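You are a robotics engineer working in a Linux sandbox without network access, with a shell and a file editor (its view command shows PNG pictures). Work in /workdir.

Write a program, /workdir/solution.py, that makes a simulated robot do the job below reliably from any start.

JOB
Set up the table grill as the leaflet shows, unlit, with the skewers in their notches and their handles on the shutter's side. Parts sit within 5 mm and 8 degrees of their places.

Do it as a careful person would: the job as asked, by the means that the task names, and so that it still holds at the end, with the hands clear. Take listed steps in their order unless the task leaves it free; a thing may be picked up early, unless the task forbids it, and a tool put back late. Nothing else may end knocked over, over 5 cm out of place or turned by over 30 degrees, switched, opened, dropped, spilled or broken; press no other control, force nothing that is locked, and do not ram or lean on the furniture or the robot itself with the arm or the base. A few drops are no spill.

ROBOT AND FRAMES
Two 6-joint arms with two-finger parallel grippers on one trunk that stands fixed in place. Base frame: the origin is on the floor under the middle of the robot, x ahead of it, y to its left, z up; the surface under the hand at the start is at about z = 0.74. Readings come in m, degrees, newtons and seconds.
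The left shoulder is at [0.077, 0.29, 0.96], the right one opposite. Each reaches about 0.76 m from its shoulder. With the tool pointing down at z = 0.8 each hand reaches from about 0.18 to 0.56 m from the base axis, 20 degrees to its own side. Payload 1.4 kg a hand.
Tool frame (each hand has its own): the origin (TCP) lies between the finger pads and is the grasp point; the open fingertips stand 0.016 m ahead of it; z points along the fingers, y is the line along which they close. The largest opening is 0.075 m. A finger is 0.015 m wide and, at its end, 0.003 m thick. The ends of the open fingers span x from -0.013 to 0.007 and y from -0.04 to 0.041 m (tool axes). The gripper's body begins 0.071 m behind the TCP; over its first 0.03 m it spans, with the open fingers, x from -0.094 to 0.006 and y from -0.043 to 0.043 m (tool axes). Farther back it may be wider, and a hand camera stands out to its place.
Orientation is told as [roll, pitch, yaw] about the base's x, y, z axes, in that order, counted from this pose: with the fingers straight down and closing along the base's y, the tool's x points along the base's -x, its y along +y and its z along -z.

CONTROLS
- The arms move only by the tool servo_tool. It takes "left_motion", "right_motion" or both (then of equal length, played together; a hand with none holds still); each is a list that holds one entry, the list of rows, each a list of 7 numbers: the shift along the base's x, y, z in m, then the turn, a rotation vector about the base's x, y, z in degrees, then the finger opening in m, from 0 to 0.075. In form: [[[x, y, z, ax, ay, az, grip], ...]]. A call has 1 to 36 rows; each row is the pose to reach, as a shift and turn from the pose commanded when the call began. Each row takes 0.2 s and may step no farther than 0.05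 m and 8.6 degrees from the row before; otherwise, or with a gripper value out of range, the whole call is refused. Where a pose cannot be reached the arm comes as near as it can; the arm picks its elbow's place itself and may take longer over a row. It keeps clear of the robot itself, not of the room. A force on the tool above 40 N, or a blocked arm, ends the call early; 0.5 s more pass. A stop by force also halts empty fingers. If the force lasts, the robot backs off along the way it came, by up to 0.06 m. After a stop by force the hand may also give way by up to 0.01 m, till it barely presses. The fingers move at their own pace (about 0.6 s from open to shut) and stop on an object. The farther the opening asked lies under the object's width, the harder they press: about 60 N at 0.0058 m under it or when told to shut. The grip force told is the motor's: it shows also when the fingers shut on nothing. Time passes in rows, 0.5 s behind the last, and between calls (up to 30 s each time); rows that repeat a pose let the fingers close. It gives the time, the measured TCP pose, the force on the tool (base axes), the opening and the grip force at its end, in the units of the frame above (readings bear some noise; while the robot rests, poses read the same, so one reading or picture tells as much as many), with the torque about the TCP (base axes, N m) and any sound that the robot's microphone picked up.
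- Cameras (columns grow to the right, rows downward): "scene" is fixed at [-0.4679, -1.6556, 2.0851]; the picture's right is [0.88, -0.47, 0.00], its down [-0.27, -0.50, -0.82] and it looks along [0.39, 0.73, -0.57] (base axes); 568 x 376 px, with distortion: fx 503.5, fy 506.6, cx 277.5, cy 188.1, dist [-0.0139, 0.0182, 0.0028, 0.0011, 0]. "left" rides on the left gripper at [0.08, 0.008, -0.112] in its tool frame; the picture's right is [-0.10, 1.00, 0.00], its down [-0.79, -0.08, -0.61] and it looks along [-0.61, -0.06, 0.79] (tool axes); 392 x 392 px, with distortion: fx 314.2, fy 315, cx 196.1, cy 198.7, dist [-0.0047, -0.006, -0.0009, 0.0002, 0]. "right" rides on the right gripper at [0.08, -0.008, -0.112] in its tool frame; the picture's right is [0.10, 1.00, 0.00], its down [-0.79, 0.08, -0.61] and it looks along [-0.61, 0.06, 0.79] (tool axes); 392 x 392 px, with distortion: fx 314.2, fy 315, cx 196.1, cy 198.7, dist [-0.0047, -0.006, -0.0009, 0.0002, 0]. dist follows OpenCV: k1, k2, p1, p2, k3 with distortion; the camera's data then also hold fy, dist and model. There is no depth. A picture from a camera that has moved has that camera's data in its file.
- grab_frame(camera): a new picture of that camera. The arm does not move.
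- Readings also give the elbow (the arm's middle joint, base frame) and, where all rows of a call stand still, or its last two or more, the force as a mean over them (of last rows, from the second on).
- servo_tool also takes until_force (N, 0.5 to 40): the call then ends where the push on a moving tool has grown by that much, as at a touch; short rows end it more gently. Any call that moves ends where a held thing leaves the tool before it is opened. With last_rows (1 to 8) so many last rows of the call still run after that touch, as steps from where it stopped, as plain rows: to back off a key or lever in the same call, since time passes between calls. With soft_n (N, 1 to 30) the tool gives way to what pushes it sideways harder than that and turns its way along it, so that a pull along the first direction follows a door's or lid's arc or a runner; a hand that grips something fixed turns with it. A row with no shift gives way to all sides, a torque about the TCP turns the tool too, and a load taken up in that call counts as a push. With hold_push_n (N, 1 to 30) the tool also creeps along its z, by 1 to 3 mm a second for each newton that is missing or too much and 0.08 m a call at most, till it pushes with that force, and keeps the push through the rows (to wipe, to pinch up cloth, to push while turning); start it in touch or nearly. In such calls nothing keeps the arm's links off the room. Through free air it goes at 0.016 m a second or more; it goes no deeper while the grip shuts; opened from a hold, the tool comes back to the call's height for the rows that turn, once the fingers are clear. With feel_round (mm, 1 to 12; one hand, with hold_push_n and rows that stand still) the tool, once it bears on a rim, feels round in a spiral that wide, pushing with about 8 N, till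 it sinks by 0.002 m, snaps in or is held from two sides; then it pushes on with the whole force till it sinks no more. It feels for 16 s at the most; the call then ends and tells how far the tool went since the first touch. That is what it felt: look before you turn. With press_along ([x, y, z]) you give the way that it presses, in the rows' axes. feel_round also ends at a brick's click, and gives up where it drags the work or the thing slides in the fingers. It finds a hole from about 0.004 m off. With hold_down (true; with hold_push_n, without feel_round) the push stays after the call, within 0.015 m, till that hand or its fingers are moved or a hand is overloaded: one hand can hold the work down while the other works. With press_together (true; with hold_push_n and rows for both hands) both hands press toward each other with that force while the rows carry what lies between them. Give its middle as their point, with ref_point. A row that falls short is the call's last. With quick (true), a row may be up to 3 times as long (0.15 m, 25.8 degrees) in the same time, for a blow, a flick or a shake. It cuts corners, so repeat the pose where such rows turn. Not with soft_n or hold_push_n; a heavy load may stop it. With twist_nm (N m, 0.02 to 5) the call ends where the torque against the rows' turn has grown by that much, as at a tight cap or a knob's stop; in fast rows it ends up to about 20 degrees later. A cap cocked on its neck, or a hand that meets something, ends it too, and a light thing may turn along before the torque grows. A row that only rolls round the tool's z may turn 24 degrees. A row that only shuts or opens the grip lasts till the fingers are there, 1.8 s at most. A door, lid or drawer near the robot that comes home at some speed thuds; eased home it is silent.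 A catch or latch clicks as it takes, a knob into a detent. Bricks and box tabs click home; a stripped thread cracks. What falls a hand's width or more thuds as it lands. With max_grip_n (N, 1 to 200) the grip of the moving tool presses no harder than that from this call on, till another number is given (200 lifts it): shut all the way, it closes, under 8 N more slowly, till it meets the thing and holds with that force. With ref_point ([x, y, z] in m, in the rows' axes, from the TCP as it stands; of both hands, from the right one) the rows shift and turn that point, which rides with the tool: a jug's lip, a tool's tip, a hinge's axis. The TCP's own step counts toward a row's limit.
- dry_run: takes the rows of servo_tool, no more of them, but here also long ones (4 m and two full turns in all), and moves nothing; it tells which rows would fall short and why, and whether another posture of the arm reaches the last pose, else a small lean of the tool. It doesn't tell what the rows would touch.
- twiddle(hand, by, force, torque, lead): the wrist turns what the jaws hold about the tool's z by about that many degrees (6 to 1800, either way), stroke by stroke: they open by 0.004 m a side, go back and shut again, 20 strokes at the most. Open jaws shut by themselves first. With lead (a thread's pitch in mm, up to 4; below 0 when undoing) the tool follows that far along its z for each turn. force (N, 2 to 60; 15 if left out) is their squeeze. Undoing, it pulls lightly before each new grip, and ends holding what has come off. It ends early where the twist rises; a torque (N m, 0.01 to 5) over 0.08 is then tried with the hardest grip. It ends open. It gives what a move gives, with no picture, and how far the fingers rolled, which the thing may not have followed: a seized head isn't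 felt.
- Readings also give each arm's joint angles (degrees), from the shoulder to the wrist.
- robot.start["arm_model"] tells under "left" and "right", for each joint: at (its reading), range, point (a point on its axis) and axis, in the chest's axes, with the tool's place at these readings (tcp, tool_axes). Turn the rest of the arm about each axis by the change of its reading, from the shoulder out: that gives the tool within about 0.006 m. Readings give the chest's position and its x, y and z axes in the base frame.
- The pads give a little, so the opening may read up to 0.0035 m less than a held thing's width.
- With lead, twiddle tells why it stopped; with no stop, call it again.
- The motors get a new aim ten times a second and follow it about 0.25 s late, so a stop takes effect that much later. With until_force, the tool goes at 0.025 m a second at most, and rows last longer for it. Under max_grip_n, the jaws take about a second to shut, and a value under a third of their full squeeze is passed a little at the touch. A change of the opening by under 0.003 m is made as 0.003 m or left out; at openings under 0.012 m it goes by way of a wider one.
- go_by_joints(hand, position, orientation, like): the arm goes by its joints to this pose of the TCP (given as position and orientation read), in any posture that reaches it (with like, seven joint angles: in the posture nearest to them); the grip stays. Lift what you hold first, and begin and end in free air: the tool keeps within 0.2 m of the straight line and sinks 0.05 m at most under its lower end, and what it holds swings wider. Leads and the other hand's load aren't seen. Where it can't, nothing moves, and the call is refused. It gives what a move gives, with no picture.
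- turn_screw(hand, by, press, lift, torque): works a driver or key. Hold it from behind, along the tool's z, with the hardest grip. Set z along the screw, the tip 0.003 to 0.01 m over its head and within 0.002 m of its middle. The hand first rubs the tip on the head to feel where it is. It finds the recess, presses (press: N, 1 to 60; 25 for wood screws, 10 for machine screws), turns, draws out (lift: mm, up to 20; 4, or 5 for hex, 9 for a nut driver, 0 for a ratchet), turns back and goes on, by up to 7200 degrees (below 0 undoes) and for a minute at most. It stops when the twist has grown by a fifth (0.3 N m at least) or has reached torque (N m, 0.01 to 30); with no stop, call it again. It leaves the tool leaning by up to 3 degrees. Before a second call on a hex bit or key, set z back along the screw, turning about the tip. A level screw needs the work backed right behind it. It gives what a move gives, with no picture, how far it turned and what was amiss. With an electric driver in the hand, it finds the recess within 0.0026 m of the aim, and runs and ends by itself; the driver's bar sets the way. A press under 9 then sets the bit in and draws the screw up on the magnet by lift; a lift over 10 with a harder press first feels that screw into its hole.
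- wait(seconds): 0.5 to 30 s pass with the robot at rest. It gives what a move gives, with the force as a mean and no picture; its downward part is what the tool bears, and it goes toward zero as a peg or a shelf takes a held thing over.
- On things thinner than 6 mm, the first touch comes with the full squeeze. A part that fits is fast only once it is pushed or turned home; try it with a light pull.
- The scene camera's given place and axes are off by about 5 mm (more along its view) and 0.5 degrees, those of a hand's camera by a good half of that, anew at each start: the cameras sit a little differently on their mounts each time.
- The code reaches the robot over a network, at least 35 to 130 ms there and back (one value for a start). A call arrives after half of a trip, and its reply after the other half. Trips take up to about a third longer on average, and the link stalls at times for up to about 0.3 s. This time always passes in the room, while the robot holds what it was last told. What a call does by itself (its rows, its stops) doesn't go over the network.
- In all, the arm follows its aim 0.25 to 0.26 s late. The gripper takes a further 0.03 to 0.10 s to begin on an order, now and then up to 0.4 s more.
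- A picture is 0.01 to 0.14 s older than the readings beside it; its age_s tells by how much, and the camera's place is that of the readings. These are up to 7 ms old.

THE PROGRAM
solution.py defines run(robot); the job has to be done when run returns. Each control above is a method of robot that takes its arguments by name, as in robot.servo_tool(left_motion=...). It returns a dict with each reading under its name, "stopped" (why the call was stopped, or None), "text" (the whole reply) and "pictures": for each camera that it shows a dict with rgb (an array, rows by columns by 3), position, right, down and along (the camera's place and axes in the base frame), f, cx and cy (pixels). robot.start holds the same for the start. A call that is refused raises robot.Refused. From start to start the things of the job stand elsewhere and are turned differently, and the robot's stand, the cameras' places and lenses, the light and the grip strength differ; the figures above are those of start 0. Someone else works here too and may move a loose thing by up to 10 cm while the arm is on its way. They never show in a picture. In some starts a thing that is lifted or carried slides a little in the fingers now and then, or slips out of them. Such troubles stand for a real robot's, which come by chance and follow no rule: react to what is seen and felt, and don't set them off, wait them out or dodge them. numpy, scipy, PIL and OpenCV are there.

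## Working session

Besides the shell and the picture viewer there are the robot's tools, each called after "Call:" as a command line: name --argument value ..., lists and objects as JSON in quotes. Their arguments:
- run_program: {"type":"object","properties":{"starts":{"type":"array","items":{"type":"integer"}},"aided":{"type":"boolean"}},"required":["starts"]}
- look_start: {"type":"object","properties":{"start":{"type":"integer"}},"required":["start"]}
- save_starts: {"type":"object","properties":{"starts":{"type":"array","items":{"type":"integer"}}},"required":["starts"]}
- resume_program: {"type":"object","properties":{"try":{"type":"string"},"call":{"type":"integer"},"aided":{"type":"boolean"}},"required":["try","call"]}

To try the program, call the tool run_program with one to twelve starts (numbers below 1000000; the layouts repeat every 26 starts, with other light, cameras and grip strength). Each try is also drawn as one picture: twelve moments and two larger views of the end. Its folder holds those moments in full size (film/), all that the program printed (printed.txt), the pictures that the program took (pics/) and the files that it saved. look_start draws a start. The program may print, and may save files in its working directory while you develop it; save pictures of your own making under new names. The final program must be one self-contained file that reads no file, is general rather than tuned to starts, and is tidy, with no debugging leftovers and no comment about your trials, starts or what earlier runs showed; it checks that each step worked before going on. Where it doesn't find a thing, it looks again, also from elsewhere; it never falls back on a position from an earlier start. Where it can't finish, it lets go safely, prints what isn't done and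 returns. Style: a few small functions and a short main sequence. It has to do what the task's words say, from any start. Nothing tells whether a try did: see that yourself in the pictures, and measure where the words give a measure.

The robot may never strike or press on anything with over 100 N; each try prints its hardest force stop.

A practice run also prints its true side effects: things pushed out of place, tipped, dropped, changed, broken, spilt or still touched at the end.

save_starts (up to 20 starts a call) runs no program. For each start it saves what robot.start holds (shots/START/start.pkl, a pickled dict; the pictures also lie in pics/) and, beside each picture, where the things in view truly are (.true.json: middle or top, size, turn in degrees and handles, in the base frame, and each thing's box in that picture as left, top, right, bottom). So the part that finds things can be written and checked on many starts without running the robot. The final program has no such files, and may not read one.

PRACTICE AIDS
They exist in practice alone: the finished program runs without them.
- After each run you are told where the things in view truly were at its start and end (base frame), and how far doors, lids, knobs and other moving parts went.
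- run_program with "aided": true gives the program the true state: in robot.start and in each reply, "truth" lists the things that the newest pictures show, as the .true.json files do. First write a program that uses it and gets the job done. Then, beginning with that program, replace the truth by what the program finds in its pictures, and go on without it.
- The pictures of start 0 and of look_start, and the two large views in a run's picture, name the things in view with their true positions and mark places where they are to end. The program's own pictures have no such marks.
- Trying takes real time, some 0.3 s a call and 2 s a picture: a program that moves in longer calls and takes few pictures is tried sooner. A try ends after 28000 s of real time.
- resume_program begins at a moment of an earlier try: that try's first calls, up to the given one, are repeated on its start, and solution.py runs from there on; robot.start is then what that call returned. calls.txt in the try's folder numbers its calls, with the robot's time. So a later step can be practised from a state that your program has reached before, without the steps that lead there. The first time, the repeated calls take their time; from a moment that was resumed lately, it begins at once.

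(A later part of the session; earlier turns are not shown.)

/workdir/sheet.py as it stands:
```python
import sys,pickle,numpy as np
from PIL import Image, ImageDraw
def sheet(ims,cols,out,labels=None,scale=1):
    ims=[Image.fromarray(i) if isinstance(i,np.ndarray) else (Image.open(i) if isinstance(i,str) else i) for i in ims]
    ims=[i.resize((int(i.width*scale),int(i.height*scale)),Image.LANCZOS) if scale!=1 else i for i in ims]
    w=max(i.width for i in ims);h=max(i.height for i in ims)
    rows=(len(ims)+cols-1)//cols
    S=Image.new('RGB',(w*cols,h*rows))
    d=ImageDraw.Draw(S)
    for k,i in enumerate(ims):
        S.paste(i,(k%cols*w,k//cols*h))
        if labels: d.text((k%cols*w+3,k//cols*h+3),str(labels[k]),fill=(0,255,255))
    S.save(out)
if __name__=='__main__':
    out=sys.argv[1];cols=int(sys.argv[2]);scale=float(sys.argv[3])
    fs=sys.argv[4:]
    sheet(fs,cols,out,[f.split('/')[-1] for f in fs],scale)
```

```bash
cd /workdir; cat > truth.py <<'E'
import json,glob
def things(i):
    T={}
    for c in ['scene','left','right']:
        for t in json.load(open(f'/workdir/shots/{i}/pics/000_{c}.true.json'))['things']:
            T[(t['name'],tuple(t['centre']))]=t
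    return list(T.values())
E
python3 -c "
from truth import *
import collections
keys=set()
for i in range(28):
    T=things(i)
    print('==',i,len(T))
    d=collections.defaultdict(list)
    for t in T:
        keys|=set(t)
        d[t['name']].append('(%.3f %.3f %d)'%(t['centre'][0],t['centre'][1],t['yaw']))
    print('; '.join(k.split()[0][:5]+k.split()[-1][:3]+' '+''.join(v) for k,v in d.items()))
print(keys)
sz=collections.defaultdict(set)
for i in range(28):
    for t in things(i): sz[t['name']].add(tuple(t['size'])+tuple(t['foot_top_z']))
for k,v in sz.items(): print(k,v)
"
```

```text
== 0 16
ashpan (0.570 -0.258 -84); firegra (0.273 -0.205 126)(0.419 -0.192 -92); charcsti (0.293 -0.326 -14)(0.450 -0.353 6)(0.593 -0.063 124)(0.342 0.009 -69); ventshu (0.251 0.286 -91); skewerai (0.249 0.020 96)(0.296 0.013 -90); chickske (0.335 0.241 176)(0.606 0.209 170); leekske (0.484 0.276 0)(0.532 0.276 0); claygri (0.460 0.013 -90); shutthol (0.251 0.286 -91)
== 1 16
ashpan (0.637 -0.213 83); firegra (0.342 -0.168 -90)(0.458 -0.154 -89); charcsti (0.342 -0.283 22)(0.525 -0.266 -133)(0.403 0.168 -94)(0.403 -0.038 -89); ventshu (0.289 0.315 -92); skewerai (0.300 0.100 -90)(0.344 0.050 82); chickske (0.664 0.452 169)(0.484 0.337 -159)(0.634 0.073 11); leekske (0.370 0.341 -171)(0.570 0.366 0); shutthol (0.289 0.315 -92)
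== 2 16
ashpan (0.570 -0.198 89); firegra (0.281 -0.158 114)(0.428 -0.162 -86); charcsti (0.279 -0.290 -2)(0.397 -0.278 24)(0.360 0.121 -90)(0.351 0.018 -90); ventshu (0.268 0.321 -106); skewerai (0.268 0.057 -88)(0.317 0.065 -90); chickske (0.369 0.372 -13)(0.416 0.362 -13)(0.463 0.351 -13); leekske (0.510 0.341 -13)(0.605 0.169 -15); shutthol (0.268 0.321 -106)
== 3 16
ashpan (0.648 -0.189 94); firegra (0.352 -0.281 -86)(0.487 -0.269 -83); charcsti (0.307 -0.376 8)(0.451 -0.373 5)(0.391 0.041 98)(0.268 -0.165 -94); ventshu (0.302 0.227 -85); skewerai (0.310 0.019 -91)(0.340 -0.013 -90); chickske (0.383 0.244 1)(0.432 0.220 1)(0.479 0.247 1); leekske (0.527 0.248 1)(0.672 0.098 176); shutthol (0.302 0.227 -85)
== 4 16
ashpan (0.550 -0.053 -84); firegra (0.292 -0.005 -91)(0.411 -0.007 -92); charcsti (0.278 -0.105 -13)(0.316 0.091 -5)(0.610 0.264 -62)(0.582 0.119 -98); ventshu (0.270 0.527 -91); skewerai (0.265 0.278 -87)(0.218 0.231 -85); chickske (0.338 0.450 180)(0.397 0.476 5)(0.445 0.480 5); leekske (0.493 0.483 5); claygri (0.460 0.213 -90); drillsla (0.256 -0.279 0)
== 5 16
ashpan (0.592 -0.139 -95); firegra (0.340 -0.117 171)(0.468 -0.114 -89); charcsti (0.306 -0.226 150)(0.453 -0.223 -170)(0.648 0.174 -23)(0.405 0.141 -93); ventshu (0.308 0.372 -92); skewerai (0.308 0.095 -86)(0.354 0.090 -92); chickske (0.388 0.387 6)(0.435 0.392 6)(0.483 0.397 6); leekske (0.531 0.402 6)(0.665 0.414 91); shutthol (0.308 0.372 -92)
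== 6 16
ashpan (0.616 -0.172 -92); firegra (0.285 -0.174 -97)(0.437 -0.199 -87); charcsti (0.291 -0.284 -2)(0.451 -0.297 15)(0.355 0.144 -95)(0.355 0.037 -92); ventshu (0.252 0.329 -103); skewerai (0.251 0.121 -94)(0.305 0.033 -85); chickske (0.358 0.313 15)(0.405 0.325 15)(0.451 0.338 15); leekske (0.497 0.350 15)(0.608 0.247 146); shutthol (0.252 0.329 -103)
== 7 16
ashpan (0.717 -0.212 -84); firegra (0.325 -0.179 91)(0.450 -0.176 -81); charcsti (0.291 -0.268 -6)(0.398 -0.293 -172)(0.392 0.114 -81)(0.629 0.185 -104); ventshu (0.305 0.337 -106); skewerai (0.301 0.097 -97)(0.342 0.073 -90); chickske (0.397 0.379 -7)(0.444 0.373 -7)(0.492 0.367 -7); leekske (0.539 0.361 -7)(0.592 0.337 -9); shutthol (0.305 0.337 -106)
== 8 16
ashpan (0.727 -0.309 -81); firegra (0.428 -0.237 -87)(0.560 -0.264 -81); charcsti (0.415 -0.363 5)(0.585 -0.396 -25)(0.509 0.039 -88)(0.506 -0.070 -93); ventshu (0.414 0.271 -107); skewerai (0.402 -0.018 -90)(0.455 -0.017 -85); chickske (0.490 0.225 0)(0.538 0.225 0)(0.750 0.158 -171); leekske (0.609 0.225 175)(0.682 0.225 0); shutthol (0.414 0.271 -107)
== 9 16
ashpan (0.654 -0.219 89); firegra (0.322 -0.274 -98)(0.514 -0.270 -91); charcsti (0.346 -0.385 -13)(0.689 -0.384 36)(0.347 -0.024 97)(0.386 -0.152 77); ventshu (0.290 0.208 -98); skewerai (0.295 -0.027 -90)(0.263 0.010 90); chickske (0.390 0.225 0)(0.687 0.297 170)(0.486 0.225 0); leekske (0.534 0.225 0)(0.650 0.082 -28); shutthol (0.290 0.208 -98)
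== 10 16
ashpan (0.521 -0.152 -90); firegra (0.291 -0.122 -90)(0.419 -0.118 -91); charcsti (0.220 -0.237 -114)(0.644 -0.184 -106)(0.599 0.198 -31)(0.605 0.086 -89); ventshu (0.236 0.284 -82); skewerai (0.358 0.093 -89)(0.296 0.081 -97); chickske (0.608 0.334 -17)(0.377 0.372 -1)(0.425 0.371 -1); leekske (0.473 0.370 -1)(0.521 0.369 -1); claygri (0.461 0.113 -90)
== 11 16
ashpan (0.614 -0.226 -89); firegra (0.324 -0.175 -90)(0.453 -0.166 -89); charcsti (0.333 -0.302 -18)(0.452 -0.297 -4)(0.388 0.069 -90)(0.658 -0.016 159); ventshu (0.307 0.322 -92); skewerai (0.298 0.049 -80)(0.346 0.063 -90); chickske (0.387 0.335 1)(0.435 0.336 1)(0.483 0.337 1); leekske (0.740 0.358 70); shutthol (0.307 0.322 -92); skewepla (0.483 0.336 -89)
== 12 16
ashpan (0.538 -0.227 -87); firegra (0.221 -0.144 -99)(0.359 -0.144 0); charcsti (0.220 -0.313 1)(0.338 -0.246 28)(0.298 0.150 -88); ventshu (0.238 0.331 -91); skewerai (0.259 0.107 -88); chickske (0.336 0.369 5)(0.384 0.373 5)(0.432 0.377 5); leekske (0.480 0.381 5)(0.581 0.168 12); claygri (0.410 0.063 -90); shutthol (0.238 0.331 -91); skewepla (0.432 0.376 -85)
== 13 16
ashpan (0.687 -0.237 84); firegra (0.400 -0.219 -4)(0.574 -0.196 89); charcsti (0.362 -0.325 1)(0.534 -0.321 -95)(0.441 0.099 -93)(0.454 -0.095 89); ventshu (0.358 0.300 -85); skewerai (0.351 0.003 -81)(0.403 0.053 -89); chickske (0.435 0.316 -1)(0.483 0.315 -1)(0.714 0.244 164); leekske (0.579 0.313 -1)(0.627 0.312 -1); shutthol (0.358 0.300 -85)
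== 14 16
ashpan (0.514 0.472 -46); firegra (0.409 0.134 -18)(0.533 0.238 -39); charcsti (0.467 -0.002 -43)(0.663 0.291 85)(0.229 0.404 -45)(0.593 0.339 53); ventshu (0.044 0.477 -40); skewerai (0.224 0.286 -42)(0.254 0.321 -42); chickske (0.093 0.538 44)(0.127 0.571 44)(0.162 0.604 44); leekske (0.194 0.645 -130)(0.319 0.674 -126); shutthol (0.044 0.477 -40)
== 15 16
ashpan (0.600 -0.317 100); firegra (0.330 -0.264 -95)(0.469 -0.250 -77); charcsti (0.321 -0.377 1)(0.461 -0.385 0)(0.629 -0.024 -92)(0.406 -0.100 -89); ventshu (0.287 0.147 -87); skewerai (0.301 -0.057 -93)(0.357 -0.016 -85); chickske (0.382 0.252 -1)(0.430 0.251 -1)(0.478 0.250 -1); leekske (0.655 0.150 9)(0.568 0.291 177); shutthol (0.287 0.147 -87)
== 16 16
ashpan (0.720 -0.291 -87); firegra (0.438 -0.254 -84)(0.557 -0.240 -89); charcsti (0.447 -0.356 160)(0.606 -0.394 20)(0.751 0.072 142)(0.494 -0.110 -102); ventshu (0.402 0.227 -109); skewerai (0.393 0.024 -92)(0.449 -0.024 -89); chickske (0.484 0.227 2)(0.532 0.229 2)(0.580 0.231 2); leekske (0.654 0.261 3)(0.789 0.241 16); shutthol (0.402 0.227 -109)
== 17 16
ashpan (0.593 -0.237 -84); firegra (0.265 -0.207 -86)(0.411 -0.199 -85); charcsti (0.312 -0.323 -145)(0.459 -0.317 -162)(0.356 0.107 84)(0.597 -0.049 73); ventshu (0.256 0.310 -93); skewerai (0.246 0.047 83)(0.303 0.010 -95); chickske (0.338 0.280 -1)(0.386 0.280 -1)(0.523 0.255 180); leekske (0.482 0.278 -1)(0.706 0.312 -6); claygri (0.460 0.013 -90)
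== 18 16
ashpan (0.698 -0.272 -96); firegra (0.364 -0.191 91)(0.496 -0.231 -82); charcsti (0.383 -0.327 -63)(0.523 -0.348 147)(0.459 0.088 -90)(0.443 -0.023 108); ventshu (0.358 0.284 -128); skewerai (0.344 0.049 -95)(0.396 0.013 -90); chickske (0.505 0.288 22)(0.549 0.306 22)(0.594 0.323 22); leekske (0.639 0.341 22)(0.683 0.359 22); shutthol (0.358 0.284 -128)
== 19 16
ashpan (0.569 -0.150 91); firegra (0.281 -0.107 -98)(0.460 -0.098 -88); charcsti (0.299 -0.228 135)(0.420 -0.222 -28)(0.333 0.202 -87)(0.356 0.022 -84); ventshu (0.251 0.405 -87); skewerai (0.234 0.175 78)(0.296 0.113 -90); chickske (0.342 0.412 -3)(0.390 0.410 -3)(0.615 0.352 -180); leekske (0.581 0.170 -8)(0.475 0.427 -159); claygri (0.460 0.113 -90)
== 20 16
ashpan (0.590 -0.315 101); firegra (0.278 -0.232 -1)(0.433 -0.255 -26); charcsti (0.270 -0.348 -177)(0.406 -0.388 10)(0.353 0.045 -93)(0.343 -0.082 -107); ventshu (0.244 0.185 -101); skewerai (0.254 -0.036 -88)(0.296 -0.038 -90); chickske (0.328 0.212 -1)(0.376 0.211 -1)(0.424 0.210 -1); leekske (0.472 0.209 -1)(0.631 0.233 0); claygri (0.461 -0.037 -90)
== 21 16
ashpan (0.532 -0.200 -85); firegra (0.300 -0.145 95)(0.423 -0.172 -90); charcsti (0.278 -0.262 171)(0.409 -0.263 11)(0.354 0.159 -87)(0.342 -0.009 -85); ventshu (0.269 0.299 -87); skewerai (0.221 0.282 88)(0.296 0.088 -93); chickske (0.347 0.344 -2)(0.395 0.342 -2)(0.670 0.393 168); leekske (0.454 0.317 3)(0.539 0.336 -2); claygri (0.460 0.063 -90)
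== 22 16
ashpan (0.707 0.252 151); firegra (0.443 0.086 -67)(0.565 0.175 -73); charcsti (0.525 -0.014 101)(0.638 0.082 65)(0.297 0.346 -35)(0.438 0.542 -150); ventshu (0.104 0.458 -34); skewerai (0.256 0.242 143)(0.307 0.253 -45); chickske (0.179 0.526 41)(0.215 0.557 41)(0.251 0.589 41); leekske (0.288 0.620 41)(0.310 0.688 42); shutthol (0.104 0.458 -34)
== 23 16
ashpan (0.684 -0.203 -102); firegra (0.435 -0.161 -94)(0.556 -0.179 -90); charcsti (0.441 -0.306 -12)(0.551 -0.296 5)(0.763 0.041 73)(0.500 0.019 -93); ventshu (0.396 0.329 -105); skewerai (0.387 0.120 -90)(0.443 0.044 -82); chickske (0.478 0.316 2)(0.526 0.317 2)(0.574 0.319 2); leekske (0.622 0.320 2)(0.774 0.241 17); drillsla (0.406 -0.429 0)
== 24 16
ashpan (0.644 -0.298 109); firegra (0.358 -0.259 -89)(0.507 -0.240 -89); charcsti (0.334 -0.374 -147)(0.499 -0.377 14)(0.653 -0.115 -42)(0.409 -0.062 -92); ventshu (0.285 0.136 -94); skewerai (0.297 -0.056 -79)(0.367 -0.055 -89); chickske (0.395 0.270 -12)(0.442 0.260 -12)(0.680 0.194 1); leekske (0.520 0.274 174)(0.600 0.266 0); shutthol (0.285 0.136 -94)
== 25 16
ashpan (0.523 -0.204 -89); firegra (0.279 -0.176 -86)(0.402 -0.173 -90); charcsti (0.298 -0.285 7)(0.403 -0.280 -5)(0.345 0.131 -78)(0.359 0.007 -90); skewerai (0.233 0.091 81)(0.291 0.065 -86); chickske (0.332 0.329 0)(0.380 0.329 0)(0.428 0.330 0); leekske (0.524 0.330 0); claygri (0.460 0.063 -90); drillsla (0.312 -0.429 0); skewepla (0.428 0.329 -90)
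== 26 16
ashpan (0.570 -0.258 -84); firegra (0.273 -0.205 126)(0.419 -0.192 -92); charcsti (0.293 -0.326 -14)(0.450 -0.353 6)(0.593 -0.063 124)(0.342 0.009 -69); ventshu (0.251 0.286 -91); skewerai (0.249 0.020 96)(0.296 0.013 -90); chickske (0.335 0.241 176)(0.447 0.440 -70)(0.606 0.209 170); leekske (0.484 0.276 0)(0.532 0.276 0); claygri (0.460 0.013 -90)
== 27 16
ashpan (0.637 -0.213 83); firegra (0.342 -0.168 -90)(0.458 -0.154 -89); charcsti (0.342 -0.283 22)(0.525 -0.266 -133)(0.403 0.168 -94)(0.403 -0.038 -89); ventshu (0.289 0.315 -92); skewerai (0.300 0.100 -90)(0.344 0.050 82); chickske (0.664 0.452 169)(0.484 0.337 -159); leekske (0.370 0.341 -171)(0.570 0.366 0); shutthol (0.289 0.315 -92); skewepla (0.474 0.365 -90)
{'tilt', 'box', 'yaw', 'centre', 'name', 'size', 'foot_top_z'}
ash pan {(0.2, 0.076, 0.024, 0.74, 0.764)}
fire grate {(0.11, 0.097, 0.024, 0.74, 0.764)}
charcoal stick {(0.085, 0.025, 0.023, 0.74, 0.763)}
vent shutter {(0.056, 0.006, 0.045, 0.744, 0.789)}
skewer rail {(0.26, 0.009, 0.024, 0.74, 0.764)}
chicken skewer {(0.027, 0.166, 0.021, 0.744, 0.765), (0.027, 0.166, 0.021, 0.74, 0.761)}
leek skewer {(0.027, 0.166, 0.021, 0.744, 0.765), (0.027, 0.166, 0.021, 0.74, 0.761)}
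clay table grill {(0.26, 0.143, 0.1, 0.74, 0.84)}
shutter holder {(0.072, 0.032, 0.016, 0.74, 0.756)}
drilled slat {(0.018, 0.17, 0.02, 0.74, 0.76)}
skewer platter {(0.19, 0.26, 0.008, 0.74, 0.748)}
```

```bash
cd /workdir; cat > cam.py <<'E'
import numpy as np,pickle
def ray(p,u,v):
    d=np.array(p['right'])*(u-p['cx'])/p['f']+np.array(p['down'])*(v-p['cy'])/p['fy']+np.array(p['along'])
    return d
def hit(p,u,v,z):
    d=ray(p,u,v);o=np.array(p['position']);return o+d*(z-o[2])/d[2]
def proj(p,X):
    X=np.asarray(X,float)-np.array(p['position'])
    z=X@np.array(p['along'])
    return np.stack([p['cx']+p['f']*(X@np.array(p['right']))/z,p['cy']+p['fy']*(X@np.array(p['down']))/z],-1)
def start(i): return pickle.load(open(f'/workdir/shots/{i}/start.pkl','rb'))
E
python3 -c "
from cam import *
from sheet import *
p=start(1)['pictures']['scene']
for uv in [(278,92),(397,190),(430,143)]: print(hit(p,*uv,0.74))
Image.fromarray(p['rgb'][:200,260:470]).resize((1260,1200),Image.LANCZOS).save('view/a.png')
for i in range(28):
  s=start(i)
  print(i,s['left_position'],s['left_orientation'],s['right_position'],s['right_orientation'])
"
```

```text
[0.71377585 0.33277628 0.74      ]
[ 0.69764506 -0.11804667  0.74      ]
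[ 0.88005963 -0.08835186  0.74      ]
0 [0.3056, 0.1335, 0.9932] [-0.3, 0.1, -0.2] [0.3091, -0.1267, 0.9931] [0.4, -0.2, 0.3]
1 [0.265, 0.4523, 1.0231] [0.5, 0.0, 0.3] [0.2872, -0.1702, 0.9929] [0.3, 0.0, 0.3]
2 [0.2567, 0.4626, 0.9906] [0.6, 0.1, 0.3] [0.2614, -0.0812, 0.9931] [-0.1, -0.1, 0.2]
3 [0.2718, 0.0331, 0.993] [0.0, -0.4, -0.3] [0.3004, -0.2541, 0.9935] [0.3, 0.3, 0.3]
4 [0.3132, 0.2407, 0.993] [-0.5, -0.3, -0.2] [0.2713, -0.0322, 0.9935] [0.5, 0.0, 0.3]
5 [0.2359, 0.4929, 0.9926] [0.5, 0.1, 0.3] [0.27, -0.0444, 0.9934] [0.3, -0.1, 0.3]
6 [0.2579, 0.4608, 0.9924] [0.6, 0.1, 0.3] [0.3117, -0.1165, 0.9938] [0.2, 0.4, 0.3]
7 [0.2912, 0.1636, 0.9929] [-0.2, -0.1, -0.2] [0.313, -0.119, 0.9933] [-0.1, -0.3, 0.4]
8 [0.2672, 0.0598, 0.993] [0.3, -0.1, -0.3] [0.3257, -0.2233, 0.993] [0.3, -0.2, 0.2]
9 [0.2671, 0.0634, 0.9931] [0.0, -0.4, -0.2] [0.3259, -0.2229, 0.9929] [0.3, -0.1, 0.2]
10 [0.2966, 0.1527, 0.9931] [-0.4, -0.1, -0.3] [0.3143, -0.1125, 0.9934] [0.4, 0.0, 0.2]
11 [0.2627, 0.4557, 0.9909] [0.6, 0.1, 0.2] [0.3058, -0.1343, 0.9933] [0.5, -0.2, 0.3]
12 [0.2896, 0.1648, 0.9933] [-0.1, 0.3, -0.2] [0.3085, -0.1277, 0.9933] [0.3, -0.1, 0.4]
13 [0.2604, 0.0814, 1.0235] [-0.5, 0.1, -0.2] [0.2838, -0.1756, 0.9932] [0.2, 0.0, 0.2]
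14 [0.0698, 0.5705, 1.0248] [0.0, 0.3, 0.2] [0.4, -0.3011, 0.8847] [-0.4, -0.4, 0.2]
15 [0.2697, 0.0502, 1.0152] [0.0, -0.3, -0.3] [0.2806, -0.1807, 1.0337] [0.4, -0.1, 0.3]
16 [0.2692, 0.0556, 0.993] [-0.2, -0.6, -0.3] [0.2809, -0.1802, 1.0331] [0.4, 0.0, 0.3]
17 [0.2687, 0.0574, 0.9931] [-0.1, -0.5, -0.3] [0.2924, -0.1611, 0.9932] [0.4, -0.1, 0.3]
18 [0.2597, 0.083, 1.02] [-0.4, 0.1, -0.3] [0.3294, -0.2181, 0.9933] [0.4, -0.2, 0.2]
19 [0.334, 0.2125, 0.993] [0.2, -0.3, -0.3] [0.3136, -0.1176, 0.9932] [-0.1, -0.4, 0.3]
20 [0.2728, 0.0259, 0.9932] [-0.1, -0.4, -0.3] [0.2762, -0.1875, 1.0169] [0.3, 0.0, 0.3]
21 [0.3109, 0.1208, 0.9933] [-0.5, 0.0, -0.2] [0.3005, -0.1501, 0.9934] [-0.1, -0.4, 0.3]
22 [0.1578, 0.5436, 1.034] [0.5, 0.2, 0.3] [0.2727, 0.0123, 0.9935] [-0.3, -0.1, 0.3]
23 [0.3061, 0.1317, 0.9934] [-0.3, 0.1, -0.2] [0.2579, -0.4658, 0.9933] [-0.3, 0.1, 0.4]
24 [0.268, 0.0601, 0.993] [0.0, -0.3, -0.2] [0.3096, -0.2446, 0.9933] [0.4, 0.0, 0.3]
25 [0.2607, 0.0793, 0.993] [-0.4, 0.1, -0.2] [0.309, -0.126, 0.9932] [0.4, 0.0, 0.3]
26 [0.2638, 0.0751, 0.9927] [0.1, -0.3, -0.2] [0.3156, -0.1127, 0.9935] [0.0, -0.4, 0.3]
27 [0.2653, 0.4528, 0.991] [0.5, 0.0, 0.3] [0.3015, -0.143, 0.9933] [0.3, 0.0, 0.3]
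```

View /workdir/view/a.png

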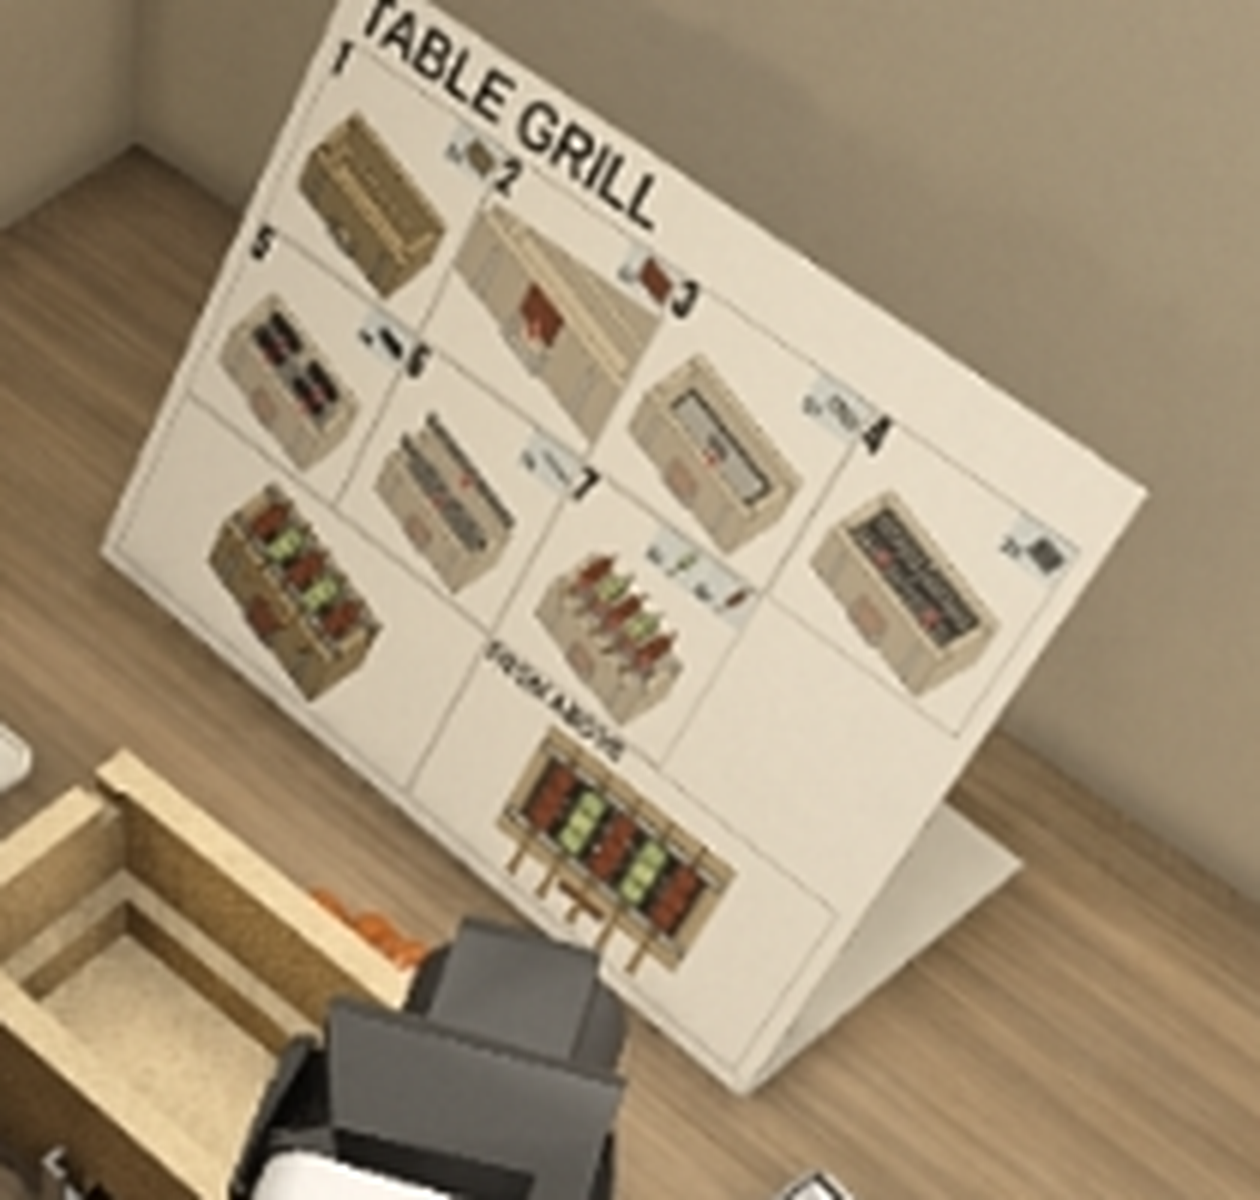

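```bash
cd /workdir; cat > lib0.py <<'E'
import numpy as np, pickle
from scipy.spatial.transform import Rotation as Rot
R0=np.diag([-1.,1,-1])
def ori(r=0,p=0,y=0): return Rot.from_euler('xyz',[r,p,y],degrees=True).as_matrix()@R0
class Arm:
    def __init__(s,robot,side,log):
        s.robot,s.side,s.log=robot,side,log
        s.read(robot.start)
        s.cp,s.cR,s.grip=s.p.copy(),s.R.copy(),0.075
    def read(s,r):
        s.r=r
        s.p=np.array(r[s.side+'_position']);s.R=ori(*r[s.side+'_orientation'])
        s.F=np.array(r[s.side+'_force']);s.w=r[s.side+'_gripper_width']
    def go(s,p=None,R=None,grip=None,step=0.04,turn=7,hold=0,**kw):
        p=s.cp if p is None else np.array(p,float);R=s.cR if R is None else R
        if grip is not None:s.grip=grip
        d=p-s.cp;w=Rot.from_matrix(R@s.cR.T).as_rotvec(degrees=True)
        n=int(max(1,np.ceil(np.linalg.norm(d)/step),np.ceil(np.linalg.norm(w)/turn)))
        rows=[[*(d*k/n),*(w*k/n),s.grip] for k in list(range(1,n+1))+[n]*hold]
        r=s.robot.servo_tool(**{s.side+'_motion':[[list(map(float,x)) for x in rows]]},**kw)
        s.cp,s.cR=p,R
        s.read(r)
        print(s.side,'cmd',p.round(4),'err',((s.p-p)*1000).round(1),Rot.from_matrix(s.R@R.T).as_rotvec(degrees=True).round(1),'F',s.F,'w',s.w,r['stopped'],r['clock'],list(r.get('pictures',{})))
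        return r
    def look(s,tag=''):
        r=s.robot.grab_frame(camera=s.side)
        s.log.append((tag,s.side,s.cp.copy(),s.cR.copy(),r))
        return r
E
cat lib0.py > solution.py; cat >> solution.py <<'E'
def run(robot):
    log=[]
    L=Arm(robot,'left',log);Rr=Arm(robot,'right',log)
    r=Rr.go([0.3,-0.3,1.0],ori())
    print(r['text']); print(r.keys())
    r=L.go([0.35,0.12,1.05],ori(0,-45,0))
    r=L.look('a'); print(r['text']); print(r.keys())
    for y in (0.25,0.12,-0.0):
        for x,z in ((0.60,1.05),(0.58,0.96)):
            L.go([x,y,z],ori(0,-50,0))
            L.look('b')
    L.go([0.35,0.12,1.05],ori(0,0,0))
    L.go([0.45,0.07,0.95],ori(0,0,0));L.look()
    L.go([0.52,0.07,0.92],ori(0,0,0));L.look()
    L.go([0.45,0.07,0.85],ori(0,-20,0));L.look()
    L.go([0.35,0.12,1.0],ori(0,0,0));L.look()
    L.go([0.30,0.315,0.85],ori(0,0,0));L.look()
    L.go([0.30,0.315,0.85],ori(0,0,90));L.look()
    L.go([0.30,0.1,0.85],ori(0,0,0));L.look()
    L.go([0.42,0.34,0.85],ori(0,0,0));L.look()
    Rr.go([0.36,-0.17,0.85],ori(0,0,0));Rr.look()
    Rr.go([0.58,-0.21,0.87],ori(0,-10,0));Rr.look()
    pickle.dump(log,open('log.pkl','wb'))
E
```

```text
(no output)
```

Call:
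run_program --starts '[1]' --aided true

```text
start 1: the program ran to its end; ended at 36 s after 36 calls; force stops 0; side effects: none; picture: runs/004_start1/film.png
truly, at the start (base frame, m): ash pan middle [0.637, -0.213, 0.752], turned 83.0 degrees; fire grate middle [0.342, -0.168, 0.752], turned -90.0 degrees; fire grate middle [0.458, -0.154, 0.752], turned -89.0 degrees; charcoal stick middle [0.342, -0.283, 0.751], turned 22.0 degrees; charcoal stick middle [0.525, -0.266, 0.751], turned -133.0 degrees; charcoal stick middle [0.403, 0.168, 0.751], turned -94.0 degrees; charcoal stick middle [0.403, -0.038, 0.751], turned -89.0 degrees; vent shutter middle [0.289, 0.315, 0.766], turned -92.0 degrees; skewer rail middle [0.3, 0.1, 0.752], turned -90.0 degrees; skewer rail middle [0.344, 0.05, 0.752], turned 82.0 degrees; chicken skewer middle [0.664, 0.452, 0.75], turned 169.0 degrees; leek skewer middle [0.37, 0.341, 0.754], turned -171.0 degrees; chicken skewer middle [0.484, 0.337, 0.754], turned -159.0 degrees; leek skewer middle [0.57, 0.366, 0.754], turned 0.0 degrees; chicken skewer middle [0.634, 0.073, 0.75], turned 11.0 degrees; shutter holder middle [0.289, 0.315, 0.748], turned -92.0 degrees
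truly, at the end (base frame, m): ash pan middle [0.637, -0.213, 0.752], turned 83.0 degrees; fire grate middle [0.342, -0.168, 0.752], turned -90.0 degrees; fire grate middle [0.458, -0.154, 0.752], turned -89.0 degrees; charcoal stick middle [0.342, -0.283, 0.751], turned 22.0 degrees; charcoal stick middle [0.525, -0.266, 0.751], turned -133.0 degrees; charcoal stick middle [0.403, 0.168, 0.751], turned -94.0 degrees; charcoal stick middle [0.403, -0.038, 0.751], turned -89.0 degrees; vent shutter middle [0.289, 0.315, 0.766], turned -92.0 degrees; skewer rail middle [0.3, 0.1, 0.752], turned -90.0 degrees; skewer rail middle [0.344, 0.05, 0.752], turned 82.0 degrees; chicken skewer middle [0.664, 0.452, 0.75], turned 169.0 degrees; leek skewer middle [0.37, 0.341, 0.754], turned -171.0 degrees; chicken skewer middle [0.484, 0.337, 0.754], turned -159.0 degrees; leek skewer middle [0.57, 0.366, 0.754], turned 0.0 degrees; chicken skewer middle [0.634, 0.073, 0.75], turned 11.0 degrees; shutter holder middle [0.289, 0.315, 0.748], turned -92.0 degrees
chest axes: [[1.0, 0.0, 0.0], [0.0, 1.0, 0.0], [0.0, 0.0, 1.0]]
dict_keys(['stopped', 'text', 'clock', 'left_position', 'left_orientation', 'left_force', 'left_wrist_torque', 'left_gripper_width', 'left_gripper_force', 'left_joint angles', 'left_elbow', 'right_position', 'right_orientation', 'right_force', 'right_wrist_torque', 'right_gripper_width', 'right_gripper_force', 'right_joint angles', 'right_elbow', "right joints allow a turn about the tool's z of", 'chest position', 'chest axes', 'truth', 'pictures'])
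left cmd [0.35 0.12 1.05] err [-0.8 -0.3 -0.9] [ 0.1  0.6 -0.5] F [-1.2  3.  -2.4] w 0.075 None 3.8 []
taken
dict_keys(['stopped', 'text', 'taken', 'truth', 'pictures'])
left cmd [0.6  0.25 1.05] err [0.6 0.7 0.6] [ 0.  -0.3  0.3] F [-6.   0.8 -1.9] w 0.075 None 6.1 []
left cmd [0.58 0.25 0.96] err [ 0.1  0.8 -1.3] [0.1 0.4 0.2] F [ 3.7 -0.4  0.3] w 0.075 None 7.4 []
left cmd [0.6  0.12 1.05] err [ 0.3 -0.9  0.2] [-0.  -0.1 -0.3] F [-4.2  1.8 -2.8] w 0.075 None 8.9 []
left cmd [0.58 0.12 0.96] err [-0.7 -0.8 -3. ] [ 0.3  0.5 -0.2] F [ 4.2 -2.1  0.3] w 0.075 None 10.2 []
left cmd [ 0.6  -0.    1.05] err [ -4.1  21.8 -16.3] [-0.3 -0.5 -0.5] F [-1.9  1.1  0.6] w 0.075 None 11.8 []
left cmd [ 0.58 -0.    0.96] err [ -4.1  24.4 -20.3] [ 0.3  0.2 -0.5] F [ 4.7 -2.4 -0.2] w 0.075 None 13.1 []
left cmd [0.35 0.12 1.05] err [ 11.2  17.  -24.3] [-0.2 -4.2  0.1] F [ 3.7 -2.   0.9] w 0.075 None 15.4 []
left cmd [0.45 0.07 0.95] err [  9.4  15.3 -24.6] [-0.2 -4.1 -0. ] F [-6.7  1.5 -1.1] w 0.075 None 17.0 []
left cmd [0.52 0.07 0.92] err [-44.6  14.7  -5.4] [ 0.  -4.   0.1] F [ 4.  -2.   0.1] w 0.075 None 17.9 []
left cmd [0.45 0.07 0.85] err [-41.9  15.   -4.6] [-0.1 -3.7 -0.3] F [ 2.7 -2.2 -1.3] w 0.075 None 19.2 []
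left cmd [0.35 0.12 1.  ] err [-40.5  17.3  -7.1] [-0.4 -4.1  0.3] F [ 0.9 -0.1 -1.4] w 0.075 None 20.9 []
left cmd [0.3   0.315 0.85 ] err [-43.   16.6  -5.6] [-0.4 -4.1  0.4] F [-0.6 -0.5  1.2] w 0.075 None 23.0 []
left cmd [0.3   0.315 0.85 ] err [-40.9  15.6  -4.8] [ 4.  -0.6 -0.1] F [ 0.9  0.9 -0.3] w 0.075 None 26.3 []
left cmd [0.3  0.1  0.85] err [-42.4  16.6  -4.9] [-0.3 -4.4  0.4] F [-1.1  0.3 -0.1] w 0.075 None 29.7 []
left cmd [0.42 0.34 0.85] err [-40.2  15.3  -3.5] [-0.3 -4.3  0.3] F [-3.3 -1.9 -1.2] w 0.075 None 31.8 []
right cmd [ 0.36 -0.17  0.85] err [-1.4  0.3  0. ] [-0.1  0.3  0.2] F [-2.7 -0.9  0.4] w 0.075 None 33.7 []
right cmd [ 0.58 -0.21  0.87] err [-21.1   4.9   2.5] [ 0.3  0.7 -0. ] F [0.8 0.  0.5] w 0.075 None 35.7 []
```

```bash
cd /workdir; ls -R runs/004_start1; cat runs/004_start1/calls.txt | head; head -40 runs/004_start1/printed.txt | cut -c1-300
```

```text
runs/004_start1:
calls.txt
film
film.png
log.pkl
pics
printed.txt
solution.py

runs/004_start1/film:
00_0s.png
01_6s.png
02_6s.png
03_12s.png
04_17s.png
05_17s.png
06_23s.png
07_23s.png
08_30s.png
09_36s.png
10_36s.png
11_36s.png

runs/004_start1/pics:
000_left.json
000_left.png
000_right.json
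000_right.png
000_scene.json
000_scene.png
003_left.json
003_left.png
006_left.json
006_left.png
008_left.json
008_left.png
010_left.json
010_left.png
012_left.json
012_left.png
015_left.json
015_left.png
017_left.json
017_left.png
021_left.json
021_left.png
023_left.json
023_left.png
025_left.json
025_left.png
027_left.json
027_left.png
030_left.json
030_left.png
032_left.json
032_left.png
035_left.json
035_left.png
037_left.json
037_left.png
039_right.json
039_right.png
042_right.json
042_right.png
1 1.4 s servo_tool
2 3.8 s servo_tool
3 3.9 s grab_frame
4 6.1 s servo_tool
5 6.2 s grab_frame
6 7.4 s servo_tool
7 7.5 s grab_frame
8 8.9 s servo_tool
9 9.0 s grab_frame
10 10.2 s servo_tool
right cmd [ 0.3 -0.3  1. ] err [-0.4 -1.  -1. ] [-0.2  0.1 -0.3] F [ 0.   0.5 -1.1] w 0.075 None 1.4 []
clock: 1.4
left_position: [0.2651, 0.4524, 1.0231]
left_orientation: [0.5, 0.0, 0.3]
left_force: [0.7, -0.3, 1.0]
left_wrist_torque: [-0.04, 0.03, -0.01]
left_gripper_width: 0.075
left_gripper_force: 0.1
left_joint angles: [-31.3, 4.8, 0.0, 89.8, 85.1, 90.4, -31.0]
left_elbow: [0.096, 0.322, 1.223]
right_position: [0.2996, -0.301, 0.999]
right_orientation: [-0.2, 0.1, -0.3]
right_force: [0.0, 0.5, -1.1]
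right_wrist_torque: [-0.04, -0.04, 0.0]
right_gripper_width: 0.075
right_gripper_force: 0.1
right_joint angles: [-0.2, 2.7, 0.0, 97.7, 79.8, 90.2, 0.2]
right_elbow: [0.0919, -0.3, 1.2239]
right joints allow a turn about the tool's z of: [120.0, -120.0]
chest position: [-0.0001, -0.0, 0.9601]
chest axes: [[1.0, 0.0, 0.0], [0.0, 1.0, 0.0], [0.0, 0.0, 1.0]]
dict_keys(['stopped', 'text', 'clock', 'left_position', 'left_orientation', 'left_force', 'left_wrist_torque', 'left_gripper_width', 'left_gripper_force', 'left_joint angles', 'left_elbow', 'right_position', 'right_orientation', 'right_force', 'right_wrist_torque', 'right_gripper_width', 'right_grip
left cmd [0.35 0.12 1.05] err [-0.8 -0.3 -0.9] [ 0.1  0.6 -0.5] F [-1.2  3.  -2.4] w 0.075 None 3.8 []
taken
dict_keys(['stopped', 'text', 'taken', 'truth', 'pictures'])
left cmd [0.6  0.25 1.05] err [0.6 0.7 0.6] [ 0.  -0.3  0.3] F [-6.   0.8 -1.9] w 0.075 None 6.1 []
left cmd [0.58 0.25 0.96] err [ 0.1  0.8 -1.3] [0.1 0.4 0.2] F [ 3.7 -0.4  0.3] w 0.075 None 7.4 []
left cmd [0.6  0.12 1.05] err [ 0.3 -0.9  0.2] [-0.  -0.1 -0.3] F [-4.2  1.8 -2.8] w 0.075 None 8.9 []
left cmd [0.58 0.12 0.96] err [-0.7 -0.8 -3. ] [ 0.3  0.5 -0.2] F [ 4.2 -2.1  0.3] w 0.075 None 10.2 []
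left cmd [ 0.6  -0.    1.05] err [ -4.1  21.8 -16.3] [-0.3 -0.5 -0.5] F [-1.9  1.1  0.6] w 0.075 None 11.8 []
left cmd [ 0.58 -0.    0.96] err [ -4.1  24.4 -20.3] [ 0.3  0.2 -0.5] F [ 4.7 -2.4 -0.2] w 0.075 None 13.1 []
left cmd [0.35 0.12 1.05] err [ 11.2  17.  -24.3] [-0.2 -4.2  0.1] F [ 3.7 -2.   0.9] w 0.075 None 15.4 []
left cmd [0.45 0.07 0.95] err [  9.4  15.3 -24.6] [-0.2 -4.1 -0. ] F [-6.7  1.5 -1.1] w 0.075 None 17.0 []
left cmd [0.52 0.07 0.92] err [-44.6  14.7  -5.4] [ 0.  -4.   0.1] F [ 4.  -2.   0.1] w 0.075 None 17.9 []
left cmd [0.45 0.07 0.85] err [-41.9  15.   -4.6] [-0.1 -3.7 -0.3] F [ 2.7 -2.2 -1.3] w 0.075 None 19.2 []
left cmd [0.35 0.12 1.  ] err [-40.5  17.3  -7.1] [-0.4 -4.1  0.3] F [ 0.9 -0.1 -1.4] w 0.075 None 20.9 []
left cmd [0.3   0.315 0.85 ] err [-43.   16.6  -5.6] [-0.4 -4.1  0.4] F [-0.6 -0.5  1.2] w 0.075 None 23.0 []
left cmd [0.3   0.315 0.85 ] err [-40.9  15.6  -4.8] [ 4.  -0.6 -0.1] F [ 0.9  0.9 -0.3] w 0.075 None 26.3 []
left cmd [0.3  0.1  0.85] err [-42.4  16.6  -4.9] [-0.3 -4.4  0.4] F [-1.1  0.3 -0.1] w 0.075 None 29.7 []
left cmd [0.42 0.34 0.85] err [-40.2  15.3  -3.5] [-0.3 -4.3  0.3] F [-3.3 -1.9 -1.2] w 0.075 None 31.8 []
```

View /workdir/runs/004_start1/film.png

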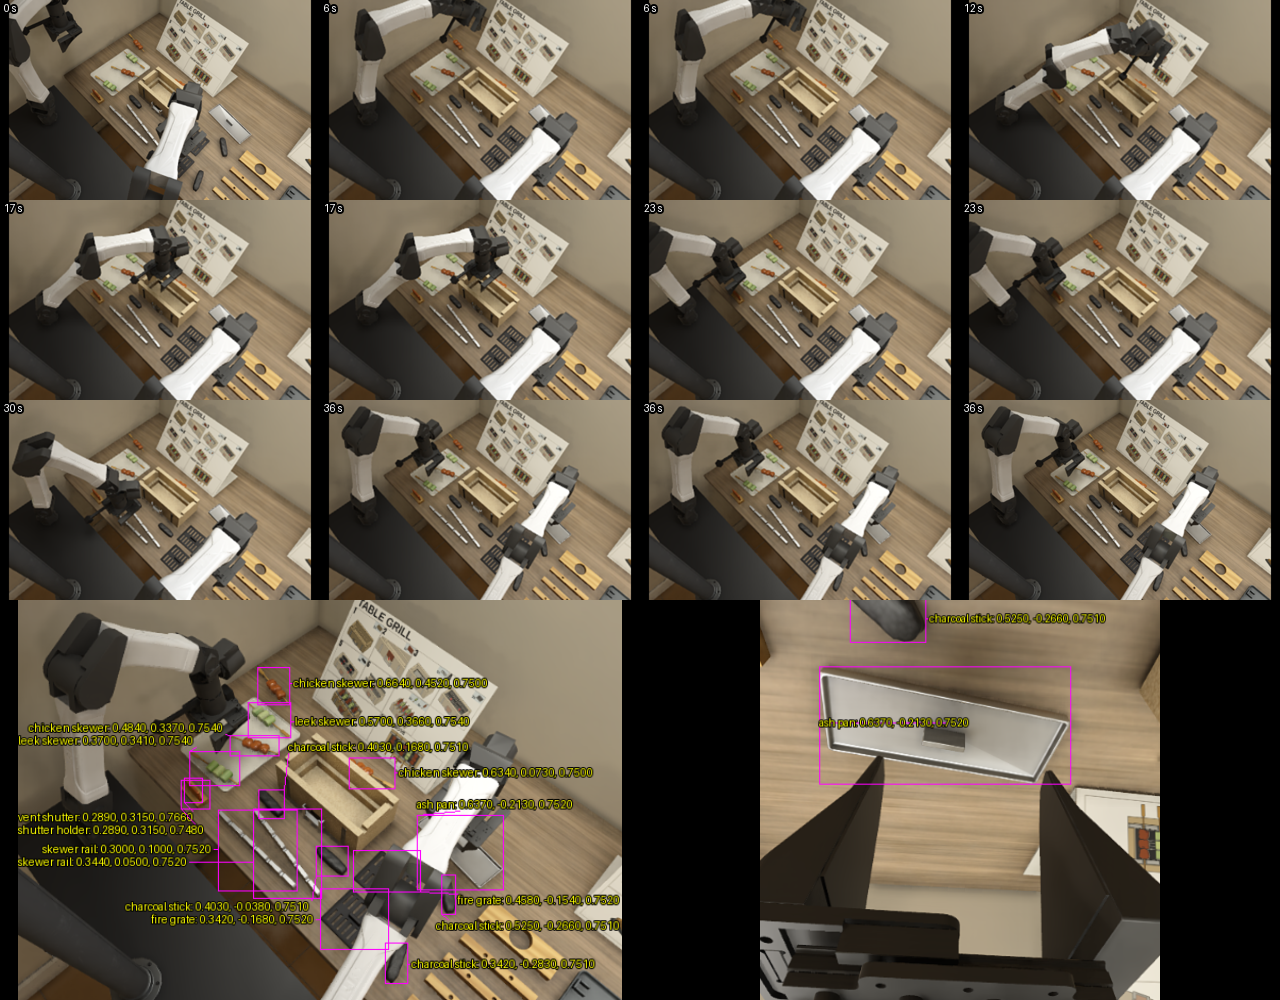

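```bash
cd /workdir; python3 -c "
from sheet import *
import glob
fs=sorted(glob.glob('runs/004_start1/pics/0*_*t.png'))[2:]
sheet([Image.open(f).rotate(180) for f in fs[1:7]],3,'view/a.png',[f[-12:] for f in fs[1:7]],1.6)
sheet(fs[7:],4,'view/b.png',[f[-12:] for f in fs[7:]],1.25)
"
```

```text
(no output)
```

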